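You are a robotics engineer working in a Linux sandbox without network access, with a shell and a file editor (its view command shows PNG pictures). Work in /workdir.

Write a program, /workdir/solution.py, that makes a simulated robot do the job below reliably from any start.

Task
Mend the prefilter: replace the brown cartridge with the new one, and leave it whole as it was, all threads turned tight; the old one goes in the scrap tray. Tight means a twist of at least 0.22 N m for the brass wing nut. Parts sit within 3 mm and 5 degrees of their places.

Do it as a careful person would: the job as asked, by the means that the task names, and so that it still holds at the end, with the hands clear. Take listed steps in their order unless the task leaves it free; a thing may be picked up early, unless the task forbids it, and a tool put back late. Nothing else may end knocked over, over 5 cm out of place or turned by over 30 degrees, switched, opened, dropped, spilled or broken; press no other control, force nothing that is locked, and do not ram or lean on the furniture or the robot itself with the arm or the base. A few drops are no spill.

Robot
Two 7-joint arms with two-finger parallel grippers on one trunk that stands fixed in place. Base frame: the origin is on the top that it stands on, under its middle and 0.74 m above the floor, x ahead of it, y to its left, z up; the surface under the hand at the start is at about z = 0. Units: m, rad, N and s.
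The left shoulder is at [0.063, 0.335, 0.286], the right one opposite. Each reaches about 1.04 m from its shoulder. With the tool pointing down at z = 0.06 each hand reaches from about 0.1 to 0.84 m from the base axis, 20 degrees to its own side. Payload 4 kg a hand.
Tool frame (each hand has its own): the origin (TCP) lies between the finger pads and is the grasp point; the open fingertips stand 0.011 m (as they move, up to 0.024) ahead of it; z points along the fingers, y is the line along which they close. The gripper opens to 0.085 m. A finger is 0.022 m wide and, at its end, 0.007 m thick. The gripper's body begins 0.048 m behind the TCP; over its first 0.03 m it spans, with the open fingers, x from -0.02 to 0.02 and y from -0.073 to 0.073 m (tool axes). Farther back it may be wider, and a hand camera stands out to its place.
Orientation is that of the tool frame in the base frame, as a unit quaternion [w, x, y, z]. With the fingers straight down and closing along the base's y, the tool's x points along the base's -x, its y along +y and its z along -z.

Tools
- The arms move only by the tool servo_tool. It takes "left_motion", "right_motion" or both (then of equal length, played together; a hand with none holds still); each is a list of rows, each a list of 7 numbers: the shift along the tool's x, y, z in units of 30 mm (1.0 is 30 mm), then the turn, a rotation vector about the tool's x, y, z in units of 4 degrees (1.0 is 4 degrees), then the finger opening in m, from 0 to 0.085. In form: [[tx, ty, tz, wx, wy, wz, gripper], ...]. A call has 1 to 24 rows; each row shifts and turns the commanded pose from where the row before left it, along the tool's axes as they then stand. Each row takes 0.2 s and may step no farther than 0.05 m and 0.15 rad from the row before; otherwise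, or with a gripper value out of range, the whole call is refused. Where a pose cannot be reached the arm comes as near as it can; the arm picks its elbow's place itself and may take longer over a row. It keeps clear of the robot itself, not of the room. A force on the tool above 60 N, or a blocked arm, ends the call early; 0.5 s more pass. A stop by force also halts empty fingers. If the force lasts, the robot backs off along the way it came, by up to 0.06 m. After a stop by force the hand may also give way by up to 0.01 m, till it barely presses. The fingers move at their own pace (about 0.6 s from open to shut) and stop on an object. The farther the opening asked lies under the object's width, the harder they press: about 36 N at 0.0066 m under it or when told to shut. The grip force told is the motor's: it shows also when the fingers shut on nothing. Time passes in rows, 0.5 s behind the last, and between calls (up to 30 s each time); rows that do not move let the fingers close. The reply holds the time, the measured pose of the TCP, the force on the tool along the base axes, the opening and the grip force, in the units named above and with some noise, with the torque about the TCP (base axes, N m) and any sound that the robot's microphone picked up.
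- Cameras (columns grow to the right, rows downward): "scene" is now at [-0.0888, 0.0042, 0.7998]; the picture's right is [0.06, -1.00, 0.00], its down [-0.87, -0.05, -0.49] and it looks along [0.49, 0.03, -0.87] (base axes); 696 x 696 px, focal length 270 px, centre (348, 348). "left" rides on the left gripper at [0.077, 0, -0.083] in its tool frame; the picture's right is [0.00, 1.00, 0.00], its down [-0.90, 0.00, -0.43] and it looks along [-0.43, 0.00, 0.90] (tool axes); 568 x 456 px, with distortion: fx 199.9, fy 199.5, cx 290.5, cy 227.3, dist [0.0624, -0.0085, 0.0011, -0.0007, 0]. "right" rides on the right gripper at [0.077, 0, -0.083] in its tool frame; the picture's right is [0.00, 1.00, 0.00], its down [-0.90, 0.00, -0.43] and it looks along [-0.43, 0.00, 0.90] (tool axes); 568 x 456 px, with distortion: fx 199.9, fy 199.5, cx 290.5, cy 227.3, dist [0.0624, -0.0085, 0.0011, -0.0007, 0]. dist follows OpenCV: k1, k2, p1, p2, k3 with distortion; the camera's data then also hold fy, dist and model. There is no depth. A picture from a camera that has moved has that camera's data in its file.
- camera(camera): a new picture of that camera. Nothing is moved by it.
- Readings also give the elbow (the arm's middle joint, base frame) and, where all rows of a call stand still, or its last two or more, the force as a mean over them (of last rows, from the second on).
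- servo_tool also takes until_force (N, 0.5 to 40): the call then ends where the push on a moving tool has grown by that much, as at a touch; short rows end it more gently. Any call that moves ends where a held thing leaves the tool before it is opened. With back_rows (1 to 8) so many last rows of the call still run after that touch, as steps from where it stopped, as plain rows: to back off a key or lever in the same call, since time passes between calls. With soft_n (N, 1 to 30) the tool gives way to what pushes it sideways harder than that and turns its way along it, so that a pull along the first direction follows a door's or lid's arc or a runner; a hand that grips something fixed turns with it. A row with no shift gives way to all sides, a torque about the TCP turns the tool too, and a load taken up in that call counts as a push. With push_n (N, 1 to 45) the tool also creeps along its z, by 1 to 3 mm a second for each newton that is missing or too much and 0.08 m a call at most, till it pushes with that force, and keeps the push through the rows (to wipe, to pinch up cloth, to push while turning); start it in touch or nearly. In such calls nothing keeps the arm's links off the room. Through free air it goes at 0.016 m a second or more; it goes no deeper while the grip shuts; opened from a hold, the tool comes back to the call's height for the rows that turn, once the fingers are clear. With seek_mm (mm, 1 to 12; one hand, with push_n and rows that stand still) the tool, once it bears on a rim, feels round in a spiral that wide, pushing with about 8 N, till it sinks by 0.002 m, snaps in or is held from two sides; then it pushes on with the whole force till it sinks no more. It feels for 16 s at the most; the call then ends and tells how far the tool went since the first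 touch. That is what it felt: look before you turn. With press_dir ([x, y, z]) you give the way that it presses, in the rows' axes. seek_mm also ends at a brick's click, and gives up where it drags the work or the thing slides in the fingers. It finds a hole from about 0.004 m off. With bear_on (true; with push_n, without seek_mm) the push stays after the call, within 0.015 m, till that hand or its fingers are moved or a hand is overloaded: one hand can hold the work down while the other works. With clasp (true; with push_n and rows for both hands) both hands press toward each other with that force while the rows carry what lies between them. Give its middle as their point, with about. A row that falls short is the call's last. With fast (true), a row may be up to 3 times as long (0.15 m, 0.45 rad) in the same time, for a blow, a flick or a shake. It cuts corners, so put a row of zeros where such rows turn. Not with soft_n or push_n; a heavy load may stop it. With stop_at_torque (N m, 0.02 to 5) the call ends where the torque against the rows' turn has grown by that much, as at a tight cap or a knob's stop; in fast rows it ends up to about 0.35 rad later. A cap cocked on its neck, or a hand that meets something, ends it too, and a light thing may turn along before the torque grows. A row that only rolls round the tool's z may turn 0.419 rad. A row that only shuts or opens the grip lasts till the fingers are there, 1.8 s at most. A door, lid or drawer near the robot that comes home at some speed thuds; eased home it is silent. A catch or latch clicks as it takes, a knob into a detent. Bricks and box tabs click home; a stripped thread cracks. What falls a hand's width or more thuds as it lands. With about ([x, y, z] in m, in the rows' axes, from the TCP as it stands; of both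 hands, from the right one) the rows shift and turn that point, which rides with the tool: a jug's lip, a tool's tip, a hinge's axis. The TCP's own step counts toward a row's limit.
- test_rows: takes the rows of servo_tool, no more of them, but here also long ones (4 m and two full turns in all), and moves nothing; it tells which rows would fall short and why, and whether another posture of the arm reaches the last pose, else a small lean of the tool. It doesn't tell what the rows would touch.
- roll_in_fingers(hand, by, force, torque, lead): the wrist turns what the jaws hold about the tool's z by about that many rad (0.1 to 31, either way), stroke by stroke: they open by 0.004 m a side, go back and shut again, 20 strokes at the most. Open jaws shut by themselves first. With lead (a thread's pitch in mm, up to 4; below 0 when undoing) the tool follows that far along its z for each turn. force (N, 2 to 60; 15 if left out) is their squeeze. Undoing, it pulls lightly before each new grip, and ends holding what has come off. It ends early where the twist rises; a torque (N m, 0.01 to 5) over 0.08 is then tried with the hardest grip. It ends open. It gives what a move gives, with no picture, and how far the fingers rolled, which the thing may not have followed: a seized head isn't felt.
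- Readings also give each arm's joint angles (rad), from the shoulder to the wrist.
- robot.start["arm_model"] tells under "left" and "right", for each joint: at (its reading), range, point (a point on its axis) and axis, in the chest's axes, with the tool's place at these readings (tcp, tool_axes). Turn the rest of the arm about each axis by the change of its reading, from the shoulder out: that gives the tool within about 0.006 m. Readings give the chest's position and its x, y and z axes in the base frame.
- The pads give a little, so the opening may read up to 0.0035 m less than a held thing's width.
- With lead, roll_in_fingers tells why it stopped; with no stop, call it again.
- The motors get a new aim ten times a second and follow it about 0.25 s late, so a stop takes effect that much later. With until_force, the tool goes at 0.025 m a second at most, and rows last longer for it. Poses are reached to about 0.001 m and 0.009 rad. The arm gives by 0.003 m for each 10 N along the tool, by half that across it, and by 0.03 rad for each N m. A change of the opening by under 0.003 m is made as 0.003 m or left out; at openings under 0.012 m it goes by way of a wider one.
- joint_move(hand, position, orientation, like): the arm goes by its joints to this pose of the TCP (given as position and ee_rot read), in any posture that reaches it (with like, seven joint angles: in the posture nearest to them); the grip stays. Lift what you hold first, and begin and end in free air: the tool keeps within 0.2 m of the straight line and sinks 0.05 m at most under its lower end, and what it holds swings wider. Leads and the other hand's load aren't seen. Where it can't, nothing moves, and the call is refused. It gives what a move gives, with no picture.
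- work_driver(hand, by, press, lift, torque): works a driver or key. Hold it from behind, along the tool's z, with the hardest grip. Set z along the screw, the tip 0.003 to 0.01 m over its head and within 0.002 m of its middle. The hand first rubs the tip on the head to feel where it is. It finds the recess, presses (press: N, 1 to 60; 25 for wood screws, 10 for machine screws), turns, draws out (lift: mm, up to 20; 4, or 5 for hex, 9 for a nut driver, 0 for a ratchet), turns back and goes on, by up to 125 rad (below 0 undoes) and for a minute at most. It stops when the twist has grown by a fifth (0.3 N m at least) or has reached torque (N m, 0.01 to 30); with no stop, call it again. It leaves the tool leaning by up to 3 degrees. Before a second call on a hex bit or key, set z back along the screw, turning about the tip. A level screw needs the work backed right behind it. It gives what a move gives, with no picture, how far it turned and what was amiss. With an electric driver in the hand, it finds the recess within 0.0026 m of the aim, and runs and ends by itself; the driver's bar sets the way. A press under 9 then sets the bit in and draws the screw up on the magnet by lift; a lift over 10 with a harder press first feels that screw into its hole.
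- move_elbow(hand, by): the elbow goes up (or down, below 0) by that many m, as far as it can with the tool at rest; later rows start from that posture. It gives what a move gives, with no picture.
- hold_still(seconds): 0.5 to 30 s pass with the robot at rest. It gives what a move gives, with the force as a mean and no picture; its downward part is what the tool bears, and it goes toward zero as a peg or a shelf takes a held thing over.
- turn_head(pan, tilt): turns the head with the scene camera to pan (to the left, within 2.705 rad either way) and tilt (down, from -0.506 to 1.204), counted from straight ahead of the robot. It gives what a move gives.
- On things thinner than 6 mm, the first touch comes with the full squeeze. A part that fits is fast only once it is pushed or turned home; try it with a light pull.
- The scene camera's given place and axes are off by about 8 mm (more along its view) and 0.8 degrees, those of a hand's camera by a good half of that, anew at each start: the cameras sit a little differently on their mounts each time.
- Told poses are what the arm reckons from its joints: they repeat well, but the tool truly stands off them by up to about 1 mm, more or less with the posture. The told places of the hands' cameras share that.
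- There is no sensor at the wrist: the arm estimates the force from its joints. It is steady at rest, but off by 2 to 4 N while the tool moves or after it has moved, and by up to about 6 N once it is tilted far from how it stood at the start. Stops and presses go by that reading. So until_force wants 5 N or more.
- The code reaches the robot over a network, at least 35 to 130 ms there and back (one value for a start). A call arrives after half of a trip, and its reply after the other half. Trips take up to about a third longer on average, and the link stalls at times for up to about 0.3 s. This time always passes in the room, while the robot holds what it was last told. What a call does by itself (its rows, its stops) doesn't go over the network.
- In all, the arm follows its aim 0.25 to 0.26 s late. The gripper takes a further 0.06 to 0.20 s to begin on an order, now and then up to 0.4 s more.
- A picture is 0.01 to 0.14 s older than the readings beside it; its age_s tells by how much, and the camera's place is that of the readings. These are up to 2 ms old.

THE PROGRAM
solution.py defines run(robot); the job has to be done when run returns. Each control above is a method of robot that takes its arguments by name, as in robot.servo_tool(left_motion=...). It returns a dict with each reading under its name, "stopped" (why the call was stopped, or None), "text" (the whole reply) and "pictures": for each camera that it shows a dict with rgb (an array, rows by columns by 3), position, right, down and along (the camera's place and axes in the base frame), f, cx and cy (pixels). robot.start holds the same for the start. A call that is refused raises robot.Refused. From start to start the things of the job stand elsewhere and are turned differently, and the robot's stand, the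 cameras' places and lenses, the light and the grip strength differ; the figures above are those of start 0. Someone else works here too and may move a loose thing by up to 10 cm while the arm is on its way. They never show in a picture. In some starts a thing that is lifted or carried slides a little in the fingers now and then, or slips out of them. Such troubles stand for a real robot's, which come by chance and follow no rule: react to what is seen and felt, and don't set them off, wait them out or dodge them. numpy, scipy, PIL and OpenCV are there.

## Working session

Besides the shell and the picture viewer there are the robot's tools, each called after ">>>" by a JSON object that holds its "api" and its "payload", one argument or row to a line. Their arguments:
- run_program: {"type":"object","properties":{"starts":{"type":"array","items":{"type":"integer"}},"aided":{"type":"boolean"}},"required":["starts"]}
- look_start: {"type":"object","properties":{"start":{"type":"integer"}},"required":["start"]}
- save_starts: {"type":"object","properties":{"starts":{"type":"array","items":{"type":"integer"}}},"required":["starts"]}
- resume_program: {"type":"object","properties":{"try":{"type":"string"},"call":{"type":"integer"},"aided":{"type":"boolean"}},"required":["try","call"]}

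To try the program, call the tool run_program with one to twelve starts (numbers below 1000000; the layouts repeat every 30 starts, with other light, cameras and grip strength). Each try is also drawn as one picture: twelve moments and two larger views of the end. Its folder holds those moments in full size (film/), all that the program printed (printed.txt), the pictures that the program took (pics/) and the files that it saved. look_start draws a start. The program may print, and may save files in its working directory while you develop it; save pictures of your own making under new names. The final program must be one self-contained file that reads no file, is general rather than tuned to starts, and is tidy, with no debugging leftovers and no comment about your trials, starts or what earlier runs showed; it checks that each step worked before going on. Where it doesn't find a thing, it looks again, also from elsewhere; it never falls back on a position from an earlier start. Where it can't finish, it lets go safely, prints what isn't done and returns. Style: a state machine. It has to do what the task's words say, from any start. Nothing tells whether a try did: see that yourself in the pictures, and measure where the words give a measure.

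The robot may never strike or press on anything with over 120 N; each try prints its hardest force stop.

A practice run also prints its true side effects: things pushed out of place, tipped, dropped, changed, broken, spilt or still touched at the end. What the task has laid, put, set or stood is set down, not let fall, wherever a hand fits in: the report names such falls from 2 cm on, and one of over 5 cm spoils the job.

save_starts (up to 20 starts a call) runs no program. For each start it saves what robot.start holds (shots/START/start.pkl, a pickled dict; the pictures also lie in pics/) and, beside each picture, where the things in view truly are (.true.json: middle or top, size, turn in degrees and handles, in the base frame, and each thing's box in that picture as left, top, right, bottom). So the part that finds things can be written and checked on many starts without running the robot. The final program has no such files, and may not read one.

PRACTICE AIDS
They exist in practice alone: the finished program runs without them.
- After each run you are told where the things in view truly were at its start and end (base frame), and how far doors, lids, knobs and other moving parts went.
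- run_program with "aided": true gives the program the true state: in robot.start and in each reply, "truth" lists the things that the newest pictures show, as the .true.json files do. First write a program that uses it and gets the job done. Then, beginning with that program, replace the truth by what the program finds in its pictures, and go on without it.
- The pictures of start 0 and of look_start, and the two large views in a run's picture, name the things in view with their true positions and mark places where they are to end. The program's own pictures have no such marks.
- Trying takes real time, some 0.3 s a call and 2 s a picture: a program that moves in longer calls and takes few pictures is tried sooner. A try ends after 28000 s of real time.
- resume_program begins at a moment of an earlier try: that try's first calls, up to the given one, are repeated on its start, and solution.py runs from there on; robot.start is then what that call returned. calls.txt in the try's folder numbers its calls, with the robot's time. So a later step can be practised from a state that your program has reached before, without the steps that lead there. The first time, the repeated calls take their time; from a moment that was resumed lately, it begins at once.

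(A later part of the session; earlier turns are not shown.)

>>> {"api": "run_program", "payload": {
  "starts": [3,4,5,6,7,8],
  "aided": true
}}

```text
start 3: the program ran to its end; ended at 409 s after 191 calls; force stops 0; side effects: none; picture: runs/015_start3/film.png
truly, at the start (base frame, m): cartridge middle [0.265, -0.243, 0.055], turned 139.0 degrees; clear filter dome middle [0.36, -0.1, 0.119], turned -90.0 degrees; brass wing nut middle [0.36, -0.1, 0.204], turned -90.0 degrees; brown cartridge middle [0.36, -0.1, 0.108], turned -90.0 degrees; scrap top [0.34, 0.19, 0.004], turned -90.0 degrees; scrap tray middle [0.34, 0.19, 0.015], turned -90.0 degrees; leaflet middle [0.622, -0.139, 0.133], turned -102.0 degrees; food tin middle [0.12, -0.08, 0.053], turned -97.0 degrees
truly, at the end (base frame, m): cartridge middle [0.361, -0.1, 0.108], turned 160.0 degrees; clear filter dome middle [0.36, -0.1, 0.119], turned -79.0 degrees; brass wing nut middle [0.36, -0.1, 0.204], turned 125.0 degrees; brown cartridge middle [0.34, 0.19, 0.059], turned -66.0 degrees; leaflet middle [0.625, -0.14, 0.133], turned -103.0 degrees; food tin middle [0.12, -0.08, 0.053], turned -97.0 degrees; scrap tray middle [0.34, 0.19, 0.015], turned -90.0 degrees
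rip 266.5 seen rel mm [ 0.  1. 13.] tilt 0 o 0.0176 elbow z 0.53
nut2_lifted 269.3 seen rel mm [ 1.  1. 12.] tilt 0 o 0.0176 elbow z 0.6061
nut2_carried 274.5 seen rel mm [ 1. -0. 13.] tilt 0 o 0.0176 elbow z 0.695
nut2 stop [0.1 0.8 5. ]
  NOTE 279.9 ['the right tool went since the first touch: [0.0006, -0.0016, -0.0075]', 'stopped in row 2 (right hand): it sank and bears again, or is held from two sides; the commanded pose is now the measured one']
nut2 seek [ 0.3 -1.1 -2.7]
nut2_seated 279.9 seen rel mm [ 1.  0. 12.] tilt 0 o 0.0176 elbow z 0.693
  NOTE 403.2 ['stopped in row 5 (right hand): the torque grew by the amount asked; the commanded pose is now the measured one']
0.39 0.0176; 0.64 0.0184; 0.97 0.0187; tight after 13 0.97 0.22 0.0187
{'name': 'brass wing nut', 'centre': [0.36, -0.1, 0.204], 'size': [0.052, 0.019, 0.023], 'yaw': 125.0, 'tilt': 0, 'foot_top_z': [0.192, 0.215]}
.
.
.
.
.
.
.
.
.
.
.
.
.
.
.
.
.
.
.
.
.
.
.
.
.
.
.
.
.
.
.
.
.
.
.
.
.
.
.
.
.
.
.
.
.
.
.
.
.
.
.
.
.
.
.
.
.
.
.
.
.
.
.
.
.
.
.
.
.
.
.
.
.
.
.
.
.
.
.
.
.
.
.
.
.
.
.
.
.
.
.
.
.
.
.
.
.
.
.
.
.
.
.
.
.
.
.
.
.
.
.
.
.
.
.
.
.
.
.
.
.
.
.
.
.
.
.
.
.
.
.
.
.
.
.
.
.
.
.
.
.
.
.
.
.
.
.
.
.
.
.
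.
.
.
.
.
.
.
.
.
.
.
.
.
.
.
.
.
.
.
.
.
.
.
.
.
.
.
.
.
.
.
.
.
.
.
.
.
.
.
.
.
.
.
.
.
.
.
.
.
.
.
.
.
.
.
.
.
.
.
.
.
.
.
.
.
.
.
.
.
.
.
.
.
.
.
.
.
.
.
.
.
.
.
.
.
.
.
.
.
.
.
.
.
.
.
.
.
.
.
.
.
.
.
.
.
.
.
.
.
.
.
.
.
.
.
.
.
.
.
.
.
.
.
.
.
.
.
.
.
.
.
.
.
.
.
.
.
.
.
.
.
.
.
.
.
.
.
.
.
.
.
.
.
.
.
.
.
.
.
.
.
.
.
.
.
.
.
.
.
.
.
.
.
.
.
.
.
.
.
.
.
.
.
.
.
.
.
.
.
.
.
.
.
.
.
.
.
.
.
.
.
.
.
.
.
.
.
.
.
.
.
.
.
.
.
.
.
.
.
.
.
.
.
.
.
.
.
.
.
.
.
.
.
.
.
.
.
.
.
.
.
.
.
.
.
.
.
.
.
.
.
.
.
.
.
.
.
.
.
.
.
.
.
.
.
.
.
.
.
.
.
.
.
.
.
.
.
.
.
.
.
.
.
.
.
.
.
.
.
.
.
.
.
.
.
.
.
.
.
.
.
.
.
.
.
.
.
.
.
.
.
.
.
.
.
.
.
.
.
.
.
.
.
.
.
.
.
.
.
.
.
.
.
.
.
.
.
.
.
.
.
.
.
.
.
.
.
.
.
.
.
.
.
.
.
.
.
.
.
.
.
.
.
.
.
.
.
.
.
.
.
.
.
.
.
.
.
.
.
.
.
.
.
.
.
.
.
.
.
.
.
.
.
.
.
.
.
.
.
.
.
.
.
.
.
.
.
.
.
.
.
.
.
.
.
.
.
.
.
.
.
.
.
.
.
.
.
.
.
.
.
.
.
.
.
.
.
.
.
.
.
.
.
.
.
.
.
.
.
.
.
.
.
.
.
.
.
.
.
.
.
.
.
.
.
.
.
.
.
.
.
.
.
.
.
.
.
.
.
.
.
.
.
.
.
.
.
.
.
.
.
.
.
.
.
.
.
.
.
.
.
.
.
.
.
.
.
.
.
.
.
.
.
.
.
.
.
.
.
.
.
.
.
.
.
.
.
.
.
.
.
.
.
.
.
.
.
.
.
.
.
.
.
.
.
.
.
.
.
.
.
.
.
.
.
.
.
.
.
.
.
.
.
.
.
.
.
.
.
.
.
.
.
.
.
.
.
.
.
.
.
.
.
.
.
.
.
.
.
.
.
.
.
.
.
.
.
.
.
.
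.
.
.
.
.
.
.
.
.
.
.
.
.
.
.
.
.
.
.
.
.
.
.
.
.
.
.
.
.
.
.
.
.
.
.
.
.
.
.
.
.
.
.
.
.
.
.
.
.

start 4: the program ran to its end; ended at 527 s after 219 calls; force stops 0; side effects: none; picture: runs/015_start4/film.png
truly, at the start (base frame, m): cartridge middle [0.297, -0.366, 0.055], turned 118.0 degrees; clear filter dome middle [0.21, -0.2, 0.119], turned -90.0 degrees; brass wing nut middle [0.21, -0.2, 0.204], turned -90.0 degrees; brown cartridge middle [0.21, -0.2, 0.108], turned -90.0 degrees; scrap top [0.19, 0.09, 0.004], turned -90.0 degrees; leaflet middle [0.445, -0.077, 0.133], turned -105.0 degrees
truly, at the end (base frame, m): 
2 stop [0.  0.2 4.7]
  NOTE 322.4 ['the right tool went since the first touch: [0.0027, 0.0027, 0.0]']
nut2 seek [2.8 2.9 4.8]
nut2 stop [2.8 3.  4.8]
  NOTE 329.7 ['the right tool went since the first touch: [0.0057, 0.0022, -0.0057]', 'stopped in row 2 (right hand): it sank and bears again, or is held from two sides; the commanded pose is now the measured one']
nut2 seek [ 8.6  5.1 -0.8]
nut2_seated 329.7 UNSEEN rel mm [-321.   38.  214.] tilt 0 o 0.0 elbow z 0.7029
  NOTE 514.4 ['stopped in row 6 (right hand): the held thing left the tool; the commanded pose is now the measured one']
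-0.05 0.0; -0.06 0.0; -0.12 0.0; -0.2 0.0; -0.16 0.0; -0.16 0.0; -0.24 0.0; -0.07 0.0; -0.16 0.0; -0.2 0.0; -0.21 0.0; -0.09 0.0; tight after 18 -0.09 -0.07 0.0
{'name': 'brass wing nut', 'centre': [0.441, -0.43, 0.012], 'size': [0.052, 0.019, 0.023], 'yaw': 177.0, 'tilt': 0, 'foot_top_z': [0.0, 0.023]}
.
.
.
.
.
.
.
.
.
.
.
.
.
.
.
.
.
.
.
.
.
.
.
.
.
.
.
.
.
.
.
.
.
.
.
.
.
.
.
.
.
.
.
.
.
.
.
.
.
.
.
.
.
.
.
.
.
.
.
.
.
.
.
.
.
.
.
.
.
.
.
.
.
.
.
.
.
.
.
.
.
.
.
.
.
.
.
.
.
.
.
.
.
.
.
.
.
.
.
.
.
.
.
.
.
.
.
.
.
.
.
.
.
.
.
.
.
.
.
.
.
.
.
.
.
.
.
.
.
.
.
.
.
.
.
.
.
.
.
.
.
.
.
.
.
.
.
.
.
.
.
.
.
.
.
.
.
.
.
.
.
.
.
.
.
.
.
.
.
.
.
.
.
.
.
.
.
.
.
.
.
.
.
.
.
.
.
.
.
.
.
.
.
.
.
.
.
.
.
.
.
.
.
.
.
.
.
.
.
.
.
.
.
.
.
.
.
.
.
.
.
.
.
.
.
.
.
.
.
.
.
.
.
.
.
.
.
.
.
.
.
.
.
.
.
.
.
.
.
.
.
.
.
.
.
.
.
.
.
.
.
.
.
.
.
.
.
.
.
.
.
.
.
.
.
.
.
.
.
.
.
.
.
.
.
.
.
.
.
.
.
.
.
.
.
.
.
.
.
.
.
.
.
.
.
.
.
.
.
.
.
.
.
.
.
.
.
.
.
.
.
.
.
.
.
.
.
.
.
.
.
.
.
.
.
.
.
.
.
.
.
.
.
.
.
.
.
.
.
.
.
.
.
.
.
.
.
.
.
.
.
.
.
.
.
.
.
.
.
.
.
.
.
.
.
.
.
.
.
.
.
.
.
.
.
.
.
.
.
.
.
.
.
.
.
.
.
.
.
.
.
.
.
.
.
.
.
.
.
.
.
.
.
.
.
.
.
.
.
.
.
.
.
.
.
.
.
.
.
.
.
.
.
.
.
.
.
.
.
.
.
.
.
.
.
.
.
.
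.
.
.
.
.
.
.
.
.
.
.
.
.
.
.
.
.
.
.
.
.
.
.
.
.
.
.
.
.
.
.
.
.
.
.
.
.
.
.
.
.
.
.
.
.
.
.
.
.
.
.
.
.
.
.
.
.
.
.
.
.
.
.
.
.
.
.
.
.
.
.
.
.
.
.
.
.
.
.
.
.
.
.
.
.
.
.
.
.
.
.
.
.
.
.
.
.
.
.
.
.
.
.
.
.
.
.
.
.
.
.
.
.
.
.
.
.
.
.
.
.
.
.
.
.
.
.
.
.
.
.
.
.
.
.
.
.
.
.
.
.
.
.
.
.
.
.
.
.
.
.
.
.
.
.
.
.
.
.
.
.
.
.
.
.
.
.
.
.
.
.
.
.
.
.
.
.
.
.
.
.
.
.
.
.
.
.
.
.
.
.
.
.
.
.
.
.
.
.
.
.
.
.
.
.
.
.
.
.
.
.
.
.
.
.
.
.
.
.
.
.
.
.
.
.
.
.
.
.
.
.
.
.
.
.
.
.
.
.
.
.
.
.
.
.
.
.
.
.
.
.
.
.
.
.
.
.
.
.
.
.
.
.
.
.
.
.
.
.
.
.
.
.
.
.
.
.
.
.
.
.
.
.
.
.
.
.
.
.
.
.
.
.
.
.
.
.
.
.
.
.
.
.
.
.
.
.
.
.
.
.
.
.
.
.
.
.
.
.
.
.
.
.
.
.
.
.
.
.
.
.
.
.
.
.
.
.
.
.
.
.
.
.
.
.
.
.
.
.
.
.
.

start 5: the program crashed; ended at 276 s after 141 calls; force stops 0; side effects: none; picture: runs/015_start5/film.png
truly, at the start (base frame, m): cartridge middle [0.413, -0.221, 0.055], turned -172.0 degrees; clear filter dome middle [0.36, 0.0, 0.119], turned -90.0 degrees; brass wing nut middle [0.36, 0.0, 0.204], turned -90.0 degrees; brown cartridge middle [0.36, 0.0, 0.108], turned -90.0 degrees; scrap top [0.34, 0.29, 0.004], turned -90.0 degrees; scrap tray middle [0.34, 0.29, 0.015], turned -90.0 degrees; food tin middle [0.12, 0.02, 0.053], turned -97.0 degrees; leaflet middle [0.647, 0.128, 0.133], turned -83.0 degrees
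truly, at the end (base frame, m): cartridge middle [0.36, 0.0, 0.108], turned -135.0 degrees; clear filter dome middle [0.36, 0.001, 0.119], turned -91.0 degrees; brass wing nut middle [0.229, -0.119, 0.012], turned -14.0 degrees; brown cartridge middle [0.34, 0.29, 0.059], turned -50.0 degrees; scrap top [0.34, 0.29, 0.004], turned -90.0 degrees; food tin middle [0.12, 0.02, 0.053], turned -97.0 degrees; leaflet middle [0.647, 0.128, 0.133], turned -83.0 degrees; scrap tray middle [0.34, 0.29, 0.015], turned -90.0 degrees
.
.
.
.
.
.
.
.
.
.
.
.
.
.
.
.
.
.
.
.
.
.
.
.
.
.
.
.
.
.
.
.
.
.
.
.
.
.
.
.
.
.
.
.
.
.
.
.
.
.
.
.
.
.
.
.
.
.
.
.
.
.
.
.
.
.
.
.
.
.
.
.
.
.
.
.
.
.
.
.
.
.
.
.
.
.
.
.
.
.
.
.
.
.
.
.
.
.
.
.
.
.
.
.
.
.
.
.
.
.
.
.
.
.
.
.
.
.
.
.
.
.
.
.
.
.
.
.
.
.
.
.
.
.
.
.
.
.
.
.
.
.
.
.
.
.
.
.
.
.
.
.
.
.
.
.
.
.
.
.
.
.
.
.
.
.
.
.
.
.
.
.
.
.
.
.
.
.
.
.
.
.
.
.
.
.
.
.
.
.
.
.
.
.
.
.
.
.
.
.
.
.
.
.
.
.
.
.
.
.
.
.
.
.
.
.
.
.
.
.
.
.
.
.
.
.
.
.
.
.
.
.
.
.
.
.
.
.
.
.
.
.
.
.
.
.
.
.
.
.
.
.
.
.
.
.
.
.
.
.
.
.
.
.
.
.
.
.
.
.
.
.
.
.
.
.
.
.
.
.
.
.
.
.
.
.
.
.
.
.
.
.
.
.
.
.
.
.
.
.
.
.
.
.
.
.
.
.
.
.
.
.
.
.
.
.
.
.
.
.
.
.
.
.
.
.
.
.
.
.
.
.
.
.
.
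.
.
.
.
.
.
.
.
.
.
.
.
.
.
.
.
.
.
.
.
.
.
.
.
.
.
.
.
.
.
.
.
.
.
.
.
.
.
.
.
.
.
.
.
.
.
.
.
.
.
.
.
.
.
.
.
.
.
.
.
.
.
.
.
.
.
.
.
.
.
.
.
.
.
.
.
.
.
.
.
.
.
.
.
.
.
.
.
.
.
.
.
.
.
.
.
.
.
.
.
.
.
.
.
.
.
.
.
.
.
.
.
.
.
.
.
.
.
.
.
.
.
.
.
.
.
.
.
.
.
.
.
.
.
.
.
.
.
.
.
.
.
.
.
.
.
.
.
.
.
.
.
.
.
.
.
.
.
.
.
.
.
.
.
.
.
.
.
.
.
.
.
.
.
.
.
.
.
.
.
.
.
.
.
.
.
.
.
.
.
.
.
.
.
.
.
.
.
.
.
.
.
.
.
.
.
.
.
.
.
.
.
.
.
.
.
.
.
.
.
.
.
.
.
.
.
.
.
.
.
.
.
.
.
.
.
.
.
.
.
.
.
.
.
.
.
.
.
.
.
.
.
.
.
.
.
.
.
.
.
.
.
.
.
.
.
.
.
.
.
.
.
.
.
.
.
.
.
.
.
.
.
.
.
.
.
.
.
.
.
.
.
.
.
.
.
.
.
.
.
.
.
.
.
.
.
.
.
.
.
.
.
.
.
.
.
.
.
.
.
.
.
.
.
.
.
.
.
.
.
.
.
.
.
.
.
.
.
.
.
.
.
.
.
.
.
.
.
.
.
.
.
.
.
.
.
.
.
.
.
.
.
.
.
.
.
.
.
.
.
.
.
.
.
.
.
.
.
.
.
.
.
.
.
.
.
.
.
.
.
.
.
.
.
.
.
.
.
.
.
.
.
.
.
.
.
.
.
.
.
.
.
.
.
.
.

Traceback (most recent call last):
  File "solution.py", line 133, in run
    try: job(w)
         ~~~^^^
  File "solution.py", line 162, in job
    fetch(w,H,DOME,0.151,'dome2'); mount(w,H,DOME,0.358,0.196,'dome2',0.375); H.play(H.jaws(0.085)); H.go([*c,0.25]); w.look('right','dome_on2'); print(w.T[DOME])
                                                                                                     ~~~~^^^^^^^^^^^
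  File "solution.py", line 43, in go
    s.check()
    ~~~~~~~^^
  File "solution.py", line 60, in check
    if np.linalg.norm(s.pos-s.p)>0.005: raise RuntimeError(f'SHORT {s.name} {s.p} {s.pos}')
                                        ^^^^^^^^^^^^^^^^^^^^^^^^^^^^^^^^^^^^^^^^^^^^^^^^^^^
RuntimeError: SHORT right [0.36 0.   0.25] [0.3568 0.0062 0.2467]

start 6: the program ran to its end; ended at 404 s after 210 calls; force stops 0; side effects: none; picture: runs/015_start6/film.png
truly, at the start (base frame, m): cartridge middle [0.295, -0.23, 0.055], turned -41.0 degrees; clear filter dome middle [0.219, 0.007, 0.119], turned -45.0 degrees; brass wing nut middle [0.219, 0.007, 0.204], turned -45.0 degrees; brown cartridge middle [0.219, 0.007, 0.108], turned -45.0 degrees; scrap top [0.0, 0.198, 0.004], turned -45.0 degrees; leaflet middle [0.469, 0.117, 0.133], turned -36.0 degrees
truly, at the end (base frame, m): cartridge middle [0.219, 0.007, 0.108], turned -5.0 degrees; clear filter dome middle [0.218, 0.007, 0.119], turned -50.0 degrees; brass wing nut middle [0.219, 0.007, 0.204], turned -35.0 degrees; brown cartridge middle [0.0, 0.198, 0.059], turned 16.0 degrees; leaflet middle [0.469, 0.117, 0.133], turned -36.0 degrees; food tin middle [0.035, -0.148, 0.053], turned -52.0 degrees; scrap tray middle [0.0, 0.198, 0.015], turned -45.0 degrees
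0.3]
dome2_seated 254.1 seen rel mm [-0. -1. 77.] tilt 0 o 0.0335 elbow z 0.6901
{'name': 'clear filter dome', 'centre': [0.218, 0.007, 0.119], 'size': [0.077, 0.077, 0.147], 'yaw': -50.0, 'tilt': 0, 'foot_top_z': [0.045, 0.192]}
nut2_grip 267.4 seen rel mm [-0.  0. 14.] tilt 0 o 0.0176 elbow z 0.6119
nut2_lifted 270.8 seen rel mm [ 0.  0. 14.] tilt 0 o 0.0176 elbow z 0.691
nut2_carried 273.9 seen rel mm [-0. -0. 15.] tilt 0 o 0.0176 elbow z 0.696
nut2 stop [ 0.2  0.2 -0.4]
nut2_seated 275.7 seen rel mm [ 0. -0. 15.] tilt 0 o 0.0176 elbow z 0.6941
  NOTE 398.1 ['stopped in row 5 (right hand): the torque grew by the amount asked; the commanded pose is now the measured one']
0.43 0.0176; 0.82 0.018; 1.12 0.0184; tight after 13 1.12 -0.06 0.0184
{'name': 'brass wing nut', 'centre': [0.219, 0.007, 0.204], 'size': [0.052, 0.019, 0.023], 'yaw': -35.0, 'tilt': 0, 'foot_top_z': [0.192, 0.215]}
.
.
.
.
.
.
.
.
.
.
.
.
.
.
.
.
.
.
.
.
.
.
.
.
.
.
.
.
.
.
.
.
.
.
.
.
.
.
.
.
.
.
.
.
.
.
.
.
.
.
.
.
.
.
.
.
.
.
.
.
.
.
.
.
.
.
.
.
.
.
.
.
.
.
.
.
.
.
.
.
.
.
.
.
.
.
.
.
.
.
.
.
.
.
.
.
.
.
.
.
.
.
.
.
.
.
.
.
.
.
.
.
.
.
.
.
.
.
.
.
.
.
.
.
.
.
.
.
.
.
.
.
.
.
.
.
.
.
.
.
.
.
.
.
.
.
.
.
.
.
.
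.
.
.
.
.
.
.
.
.
.
.
.
.
.
.
.
.
.
.
.
.
.
.
.
.
.
.
.
.
.
.
.
.
.
.
.
.
.
.
.
.
.
.
.
.
.
.
.
.
.
.
.
.
.
.
.
.
.
.
.
.
.
.
.
.
.
.
.
.
.
.
.
.
.
.
.
.
.
.
.
.
.
.
.
.
.
.
.
.
.
.
.
.
.
.
.
.
.
.
.
.
.
.
.
.
.
.
.
.
.
.
.
.
.
.
.
.
.
.
.
.
.
.
.
.
.
.
.
.
.
.
.
.
.
.
.
.
.
.
.
.
.
.
.
.
.
.
.
.
.
.
.
.
.
.
.
.
.
.
.
.
.
.
.
.
.
.
.
.
.
.
.
.
.
.
.
.
.
.
.
.
.
.
.
.
.
.
.
.
.
.
.
.
.
.
.
.
.
.
.
.
.
.
.
.
.
.
.
.
.
.
.
.
.
.
.
.
.
.
.
.
.
.
.
.
.
.
.
.
.
.
.
.
.
.
.
.
.
.
.
.
.
.
.
.
.
.
.
.
.
.
.
.
.
.
.
.
.
.
.
.
.
.
.
.
.
.
.
.
.
.
.
.
.
.
.
.
.
.
.
.
.
.
.
.
.
.
.
.
.
.
.
.
.
.
.
.
.
.
.
.
.
.
.
.
.
.
.
.
.
.
.
.
.
.
.
.
.
.
.
.
.
.
.
.
.
.
.
.
.
.
.
.
.
.
.
.
.
.
.
.
.
.
.
.
.
.
.
.
.
.
.
.
.
.
.
.
.
.
.
.
.
.
.
.
.
.
.
.
.
.
.
.
.
.
.
.
.
.
.
.
.
.
.
.
.
.
.
.
.
.
.
.
.
.
.
.
.
.
.
.
.
.
.
.
.
.
.
.
.
.
.
.
.
.
.
.
.
.
.
.
.
.
.
.
.
.
.
.
.
.
.
.
.
.
.
.
.
.
.
.
.
.
.
.
.
.
.
.
.
.
.
.
.
.
.
.
.
.
.
.
.
.
.
.
.
.
.
.
.
.
.
.
.
.
.
.
.
.
.
.
.
.
.
.
.
.
.
.
.
.
.
.
.
.
.
.
.
.
.
.
.
.
.
.
.
.
.
.
.
.
.
.
.
.
.
.
.
.
.
.
.
.
.
.
.
.
.
.
.
.
.
.
.
.
.
.
.
.
.
.
.
.
.
.
.
.
.
.
.
.
.
.
.
.
.
.
.
.
.
.
.
.
.
.
.
.
.
.
.
.
.
.
.
.
.
.
.
.
.
.
.
.
.
.
.
.
.
.
.
.
.
.
.
.
.
.
.
.
.
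.
.
.
.
.
.
.
.
.
.
.
.
.
.
.
.
.
.
.
.
.
.
.
.
.
.
.
.
.
.
.
.
.
.
.
.
.
.
.
.
.
.
.
.
.
.
.
.
.

start 7: the program ran to its end; ended at 439 s after 196 calls; force stops 0; side effects: none; picture: runs/015_start7/film.png
truly, at the start (base frame, m): cartridge middle [0.273, -0.296, 0.055], turned -94.0 degrees; clear filter dome middle [0.21, -0.15, 0.119], turned -90.0 degrees; brass wing nut middle [0.21, -0.15, 0.204], turned -90.0 degrees; brown cartridge middle [0.21, -0.15, 0.108], turned -90.0 degrees; scrap top [0.19, 0.14, 0.004], turned -90.0 degrees; leaflet middle [0.49, -0.175, 0.133], turned -109.0 degrees
truly, at the end (base frame, m): cartridge middle [0.21, -0.149, 0.108], turned -116.0 degrees; clear filter dome middle [0.21, -0.15, 0.119], turned -90.0 degrees; brass wing nut middle [0.21, -0.15, 0.204], turned -43.0 degrees; brown cartridge middle [0.19, 0.141, 0.059], turned -71.0 degrees; scrap top [0.19, 0.14, 0.004], turned -90.0 degrees; food tin middle [-0.03, -0.13, 0.053], turned -97.0 degrees; leaflet middle [0.49, -0.175, 0.133], turned -109.0 degrees; scrap tray middle [0.19, 0.14, 0.015], turned -90.0 degrees
e2_seated 276.0 seen rel mm [-1. -0. 77.] tilt 0 o 0.036 elbow z 0.7071
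{'name': 'clear filter dome', 'centre': [0.21, -0.15, 0.119], 'size': [0.077, 0.077, 0.147], 'yaw': -90.0, 'tilt': 0, 'foot_top_z': [0.045, 0.192]}
nut2_grip 288.9 seen rel mm [ 0.  0. 14.] tilt 0 o 0.0177 elbow z 0.6179
nut2_lifted 291.6 seen rel mm [ 1. -0. 15.] tilt 0 o 0.0177 elbow z 0.696
nut2_carried 296.6 seen rel mm [ 0. -0. 15.] tilt 1 o 0.0177 elbow z 0.704
nut2 stop [ 0.1 -0.4 -0.6]
nut2_seated 298.4 seen rel mm [ 0.  0. 14.] tilt 0 o 0.0177 elbow z 0.7061
  NOTE 433.0 ['stopped in row 5 (right hand): the torque grew by the amount asked; the commanded pose is now the measured one']
0.23 0.0177; 0.5 0.018; 0.8 0.0189; 0.99 0.0192; tight after 13 0.99 -0.13 0.0192
{'name': 'brass wing nut', 'centre': [0.21, -0.15, 0.204], 'size': [0.052, 0.019, 0.023], 'yaw': -43.0, 'tilt': 0, 'foot_top_z': [0.192, 0.215]}
.
.
.
.
.
.
.
.
.
.
.
.
.
.
.
.
.
.
.
.
.
.
.
.
.
.
.
.
.
.
.
.
.
.
.
.
.
.
.
.
.
.
.
.
.
.
.
.
.
.
.
.
.
.
.
.
.
.
.
.
.
.
.
.
.
.
.
.
.
.
.
.
.
.
.
.
.
.
.
.
.
.
.
.
.
.
.
.
.
.
.
.
.
.
.
.
.
.
.
.
.
.
.
.
.
.
.
.
.
.
.
.
.
.
.
.
.
.
.
.
.
.
.
.
.
.
.
.
.
.
.
.
.
.
.
.
.
.
.
.
.
.
.
.
.
.
.
.
.
.
.
.
.
.
.
.
.
.
.
.
.
.
.
.
.
.
.
.
.
.
.
.
.
.
.
.
.
.
.
.
.
.
.
.
.
.
.
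.
.
.
.
.
.
.
.
.
.
.
.
.
.
.
.
.
.
.
.
.
.
.
.
.
.
.
.
.
.
.
.
.
.
.
.
.
.
.
.
.
.
.
.
.
.
.
.
.
.
.
.
.
.
.
.
.
.
.
.
.
.
.
.
.
.
.
.
.
.
.
.
.
.
.
.
.
.
.
.
.
.
.
.
.
.
.
.
.
.
.
.
.
.
.
.
.
.
.
.
.
.
.
.
.
.
.
.
.
.
.
.
.
.
.
.
.
.
.
.
.
.
.
.
.
.
.
.
.
.
.
.
.
.
.
.
.
.
.
.
.
.
.
.
.
.
.
.
.
.
.
.
.
.
.
.
.
.
.
.
.
.
.
.
.
.
.
.
.
.
.
.
.
.
.
.
.
.
.
.
.
.
.
.
.
.
.
.
.
.
.
.
.
.
.
.
.
.
.
.
.
.
.
.
.
.
.
.
.
.
.
.
.
.
.
.
.
.
.
.
.
.
.
.
.
.
.
.
.
.
.
.
.
.
.
.
.
.
.
.
.
.
.
.
.
.
.
.
.
.
.
.
.
.
.
.
.
.
.
.
.
.
.
.
.
.
.
.
.
.
.
.
.
.
.
.
.
.
.
.
.
.
.
.
.
.
.
.
.
.
.
.
.
.
.
.
.
.
.
.
.
.
.
.
.
.
.
.
.
.
.
.
.
.
.
.
.
.
.
.
.
.
.
.
.
.
.
.
.
.
.
.
.
.
.
.
.
.
.
.
.
.
.
.
.
.
.
.
.
.
.
.
.
.
.
.
.
.
.
.
.
.
.
.
.
.
.
.
.
.
.
.
.
.
.
.
.
.
.
.
.
.
.
.
.
.
.
.
.
.
.
.
.
.
.
.
.
.
.
.
.
.
.
.
.
.
.
.
.
.
.
.
.
.
.
.
.
.
.
.
.
.
.
.
.
.
.
.
.
.
.
.
.
.
.
.
.
.
.
.
.
.
.
.
.
.
.
.
.
.
.
.
.
.
.
.
.
.
.
.
.
.
.
.
.
.
.
.
.
.
.
.
.
.
.
.
.
.
.
.
.
.
.
.
.
.
.
.
.
.
.
.
.
.
.
.
.
.
.
.
.
.
.
.
.
.
.
.
.
.
.
.
.
.
.
.
.
.
.
.
.
.
.
.
.
.
.
.
.
.
.
.
.
.
.
.
.
.
.
.
.
.
.
.
.
.
.
.
.
.
.
.
.
.
.
.
.
.
.
.
.
.
.
.
.
.
.
.
.
.
.
.
.
.
.
.
.
.
.
.
.
.
.
.
.
.
.
.
.
.
.
.
.
.
.
.
.
.
.
.
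.
.
.
.
.
.
.
.
.
.
.
.
.

start 8: the program ran to its end; ended at 426 s after 189 calls; force stops 0; side effects: none; picture: runs/015_start8/film.png
truly, at the start (base frame, m): cartridge middle [0.238, -0.23, 0.055], turned 49.0 degrees; clear filter dome middle [0.36, -0.1, 0.119], turned -90.0 degrees; brass wing nut middle [0.36, -0.1, 0.204], turned -90.0 degrees; brown cartridge middle [0.36, -0.1, 0.108], turned -90.0 degrees; scrap top [0.34, 0.19, 0.004], turned -90.0 degrees; scrap tray middle [0.34, 0.19, 0.015], turned -90.0 degrees; leaflet middle [0.593, -0.044, 0.133], turned -111.0 degrees
truly, at the end (base frame, m): cartridge middle [0.36, -0.099, 0.108], turned 63.0 degrees; clear filter dome middle [0.36, -0.1, 0.119], turned -89.0 degrees; brass wing nut middle [0.36, -0.1, 0.204], turned 122.0 degrees; brown cartridge middle [0.34, 0.19, 0.059], turned -62.0 degrees; leaflet middle [0.593, -0.044, 0.133], turned -111.0 degrees; food tin middle [0.12, -0.08, 0.053], turned -97.0 degrees; scrap tray middle [0.34, 0.19, 0.015], turned -90.0 degrees
_seated 257.3 seen rel mm [-0. -0. 76.] tilt 0 o 0.0351 elbow z 0.6881
{'name': 'clear filter dome', 'centre': [0.36, -0.1, 0.119], 'size': [0.077, 0.077, 0.147], 'yaw': -89.0, 'tilt': 0, 'foot_top_z': [0.045, 0.192]}
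nut2_grip 276.0 seen rel mm [ 0.  0. 14.] tilt 0 o 0.0177 elbow z 0.6311
nut2_lifted 278.8 seen rel mm [ 0. -1. 15.] tilt 0 o 0.0177 elbow z 0.704
nut2_carried 289.4 seen rel mm [ 0.  0. 14.] tilt 0 o 0.0177 elbow z 0.695
nut2 stop [ 0.1  0.  -0.3]
nut2_seated 291.5 seen rel mm [ 0. -0. 15.] tilt 0 o 0.0177 elbow z 0.6931
  NOTE 419.1 ['stopped in row 5 (right hand): the torque grew by the amount asked; the commanded pose is now the measured one']
0.47 0.0183; 0.86 0.0195; 0.84 0.0207; 1.11 0.0219; tight after 13 1.11 -0.02 0.0219
{'name': 'brass wing nut', 'centre': [0.36, -0.1, 0.204], 'size': [0.052, 0.019, 0.023], 'yaw': 122.0, 'tilt': 0, 'foot_top_z': [0.192, 0.215]}
.
.
.
.
.
.
.
.
.
.
.
.
.
.
.
.
.
.
.
.
.
.
.
.
.
.
.
.
.
.
.
.
.
.
.
.
.
.
.
.
.
.
.
.
.
.
.
.
.
.
.
.
.
.
.
.
.
.
.
.
.
.
.
.
.
.
.
.
.
.
.
.
.
.
.
.
.
.
.
.
.
.
.
.
.
.
.
.
.
.
.
.
.
.
.
.
.
.
.
.
.
.
.
.
.
.
.
.
.
.
.
.
.
.
.
.
.
.
.
.
.
.
.
.
.
.
.
.
.
.
.
.
.
.
.
.
.
.
.
.
.
.
.
.
.
.
.
.
.
.
.
.
.
.
.
.
.
.
.
.
.
.
.
.
.
.
.
.
.
.
.
.
.
.
.
.
.
.
.
.
.
.
.
.
.
.
.
.
.
.
.
.
.
.
.
.
.
.
.
.
.
.
.
.
.
.
.
.
.
.
.
.
.
.
.
.
.
.
.
.
.
.
.
.
.
.
.
.
.
.
.
.
.
.
.
.
.
.
.
.
.
.
.
.
.
.
.
.
.
.
.
.
.
.
.
.
.
.
.
.
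.
.
.
.
.
.
.
.
.
.
.
.
.
.
.
.
.
.
.
.
.
.
.
.
.
.
.
.
.
.
.
.
.
.
.
.
.
.
.
.
.
.
.
.
.
.
.
.
.
.
.
.
.
.
.
.
.
.
.
.
.
.
.
.
.
.
.
.
.
.
.
.
.
.
.
.
.
.
.
.
.
.
.
.
.
.
.
.
.
.
.
.
.
.
.
.
.
.
.
.
.
.
.
.
.
.
.
.
.
.
.
.
.
.
.
.
.
.
.
.
.
.
.
.
.
.
.
.
.
.
.
.
.
.
.
.
.
.
.
.
.
.
.
.
.
.
.
.
.
.
.
.
.
.
.
.
.
.
.
.
.
.
.
.
.
.
.
.
.
.
.
.
.
.
.
.
.
.
.
.
.
.
.
.
.
.
.
.
.
.
.
.
.
.
.
.
.
.
.
.
.
.
.
.
.
.
.
.
.
.
.
.
.
.
.
.
.
.
.
.
.
.
.
.
.
.
.
.
.
.
.
.
.
.
.
.
.
.
.
.
.
.
.
.
.
.
.
.
.
.
.
.
.
.
.
.
.
.
.
.
.
.
.
.
.
.
.
.
.
.
.
.
.
.
.
.
.
.
.
.
.
.
.
.
.
.
.
.
.
.
.
.
.
.
.
.
.
.
.
.
.
.
.
.
.
.
.
.
.
.
.
.
.
.
.
.
.
.
.
.
.
.
.
.
.
.
.
.
.
.
.
.
.
.
.
.
.
.
.
.
.
.
.
.
.
.
.
.
.
.
.
.
.
.
.
.
.
.
.
.
.
.
.
.
.
.
.
.
.
.
.
.
.
.
.
.
.
.
.
.
.
.
.
.
.
.
.
.
.
.
.
.
.
.
.
.
.
.
.
.
.
.
.
.
.
.
.
.
.
.
.
.
.
.
.
.
.
.
.
.
.
.
.
.
.
.
.
.
.
.
.
.
.
.
.
.
.
.
.
.
.
.
.
.
.
.
.
.
.
.
.
.
.
.
.
.
.
.
.
.
.
.
.
.
.
.
.
.
.
.
.
.
.
.
.
.
.
.
.
.
.
.
.
.
.
.
.
.
.
.
.
.
.
.
.
.
.
.
.
.
.
.
.
.
.
.
.
.
.
.
.
.
.
.
.
.
.
.
.
.
.
.
.
.
.
.
.
.
.
.
.
.
.
.
.
.
.
.
.
.
```

```bash
cd /workdir; sed -i "s/; print('.\\\\n'\*800)//" dev/a2.py; grep -n "finally" dev/a2.py; for s in 3 4 5 6 7 8; do echo "== $s"; grep -v '^\.$' runs/015_start$s/printed.txt | python3 -c "
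import sys,re
for l in sys.stdin:
    l=l.rstrip()
    m=re.match(r'(\w+) \S+ (\w+) rel mm (\[.*\]) tilt (\d+) o (\S+)',l)
    if m:
        v=[float(x) for x in m[3][1:-1].split()]
        z={'nut':15,'dom':77.5,'old':56,'new':56}[m[1][:3]]
        if abs(v[0])>1 or abs(v[1])>1 or abs(v[2]-z)>2 or int(m[4])>1: print(l[:110])
    elif re.search('MOVED|JM|NOTE|stop|seek|off after|touch',l) and not re.search(r'touch -?0\.000|touch 0.0$|torque grew',l): print(l[:170])
" | head -16; done
```

```text
134:    finally: pickle.dump(w.log,open('log.pkl','wb'))
== 3
off after 12 0.004600000000000021 [-0.222, 0.62, -1.368, 1.803, 0.641, 1.265, 0.641]
nut_off 131.6 seen rel mm [ 2.  0. 16.] tilt 0 o 0.0176 elbow z 0.6319
  NOTE 133.0 ['heard: thud', 'stopped in row 3 (right hand): the held thing left the tool; the commanded pose is now the measured one']
nut_lifted 133.0 seen rel mm [ 14. 235. 245.] tilt 21 o 0.0 elbow z 0.6501
nut_carried 139.5 seen rel mm [-102. -399.   54.] tilt 0 o 0.0 elbow z 0.665
nut touch -0.002199999999999997
new stop [ 0.4  0.3 -0.1]
dome2 stop [ 0.4  0.  17.9]
  NOTE 252.3 ['the right tool went since the first touch: [0.0, 0.0004, -0.0092]', 'stopped in row 2 (right hand): it sank and bears again, or is held from two sides; the
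dome2 seek [ 0.3  0.9 -0.3]
nut2_lifted 269.3 seen rel mm [ 1.  1. 12.] tilt 0 o 0.0176 elbow z 0.6061
nut2 stop [0.1 0.8 5. ]
  NOTE 279.9 ['the right tool went since the first touch: [0.0006, -0.0016, -0.0075]', 'stopped in row 2 (right hand): it sank and bears again, or is held from two sides;
nut2 seek [ 0.3 -1.1 -2.7]
nut2_seated 279.9 seen rel mm [ 1.  0. 12.] tilt 0 o 0.0176 elbow z 0.693
== 4
off after 12 0.004599999999999993 [2.297, -0.595, 0.984, 2.295, 0.511, 1.253, 0.384]
nut touch 0.0019000000000000024
new stop [-0.3  0.  -0.2]
dome2 stop [-0.2  0.2 -0.2]
  NOTE 297.1 ['stopped in row 6 (right hand): the held thing left the tool; the commanded pose is now the measured one']
nut2_lifted 297.1 UNSEEN rel mm [  0.  -1. 165.] tilt 0 o 0.0 elbow z 0.6811
nut2_carried 303.9 UNSEEN rel mm [-323.   47.  233.] tilt 0 o 0.0 elbow z 0.699
nut2 stop [0.  0.2 4.7]
  NOTE 322.4 ['the right tool went since the first touch: [0.0027, 0.0027, 0.0]']
nut2 seek [2.8 2.9 4.8]
nut2 stop [2.8 3.  4.8]
  NOTE 329.7 ['the right tool went since the first touch: [0.0057, 0.0022, -0.0057]', 'stopped in row 2 (right hand): it sank and bears again, or is held from two sides; 
nut2 seek [ 8.6  5.1 -0.8]
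nut2_seated 329.7 UNSEEN rel mm [-321.   38.  214.] tilt 0 o 0.0 elbow z 0.7029
  NOTE 514.4 ['stopped in row 6 (right hand): the held thing left the tool; the commanded pose is now the measured one']
== 5
off after 12 0.004999999999999977 [0.101, 0.789, -1.361, 1.583, 0.78, 1.415, 0.431]
nut_carried 145.2 seen rel mm [ 2.  0. 17.] tilt 1 o 0.0176 elbow z 0.6719
nut touch 0.0015000000000000013
new stop [ 0.6  0.5 -0.3]
dome2 stop [ 0.7  0.2 16.9]
  NOTE 273.2 ['the right tool went since the first touch: [-0.0013, 0.0007, -0.0006]']
dome2 seek [-0.3  1.2 -1.1]
== 6
off after 12 0.004799999999999999 [0.239, 0.593, -1.358, 1.82, 0.618, 1.243, 0.969]
nut touch 0.0023
new stop [-0.2 -0.1 -0.5]
MOVED at low clear filter dome [ 0.449 -0.26 ] [ 0.414 -0.248] {'name': 'clear filter dome', 'centre': [0.414, -0.248, 0.074], 'size': [0.077, 0.077, 0.147], 'yaw': -106.
MOVED at high clear filter dome [ 0.414 -0.248] [ 0.4   -0.243] {'name': 'clear filter dome', 'centre': [0.4, -0.243, 0.074], 'size': [0.077, 0.077, 0.147], 'yaw': -105.0
dome2 stop [-0.5  0.6 -0.3]
nut2 stop [ 0.2  0.2 -0.4]
== 7
off after 12 0.004899999999999988 [2.548, -0.555, 1.145, 2.227, 0.538, 1.22, 0.297]
nut touch 0.001400000000000002
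new stop [0.  0.1 0.1]
dome2 stop [ 0.5  0.6 17.6]
  NOTE 276.0 ['the right tool went since the first touch: [-0.001, 0.0001, -0.0181]', 'stopped in row 2 (right hand): it sank and bears again, or is held from two sides; 
dome2 seek [-0.5  0.7 -0.4]
nut2 stop [ 0.1 -0.4 -0.6]
== 8
off after 12 0.0049000000000000155 [-0.232, 0.646, -1.403, 1.803, 0.665, 1.285, 0.614]
nut touch 0.0015000000000000013
new stop [0.3 0.3 0.1]
dome2 stop [ 0.1  0.2 -0.8]
nut2 stop [ 0.1  0.  -0.3]
```

```bash
cd /workdir; cat > dev/data.py <<'E'
import pickle,glob,numpy as np,cv2
def logs(pats=('013_start1','013_start2','015_*')):
    out={}
    for p in pats:
        for f in sorted(glob.glob(f'/workdir/runs/{p}/log.pkl')): out[f.split('/')[-2]]=pickle.load(open(f,'rb'))
    return out
def tile(ims,out,cols):
    h=max(i.shape[0] for i in ims); w=max(i.shape[1] for i in ims); rows=(len(ims)+cols-1)//cols
    M=np.zeros((h*rows,w*cols,3),np.uint8)
    for k,i in enumerate(ims):
        if i.ndim==2: i=np.dstack([i]*3)
        M[k//cols*h:k//cols*h+i.shape[0],k%cols*w:k%cols*w+i.shape[1]]=i
    cv2.imwrite(out,M[...,::-1])
def T(e,n):
    for t in e['truth']:
        if t['name']==n: return t
E
python3 - <<'E'
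import sys; sys.path.insert(0,'dev')
from data import *
L=logs(); ims=[]
for tag,k in [('calib',1),('calib',2),('calib',3),('nut_put',0),('dome2_low',0),('new_low',0),('nut_off',0),('dome2_grip',0)]:
    for n,l in L.items():
        e=[e for e in l if e['tag']==tag][k]; im=e['pic']['rgb']
        cy={'calib':200,'nut_put':230,'dome2_low':230,'new_low':220}.get(tag,265)
        if tag=='calib': cy=140 if k==2 else 235
        ims.append(cv2.resize(im[cy-45:cy+45,245:335],(180,180),interpolation=cv2.INTER_CUBIC))
tile(ims,'dev/m1.png',8)
E
```

```text
(no output)
```

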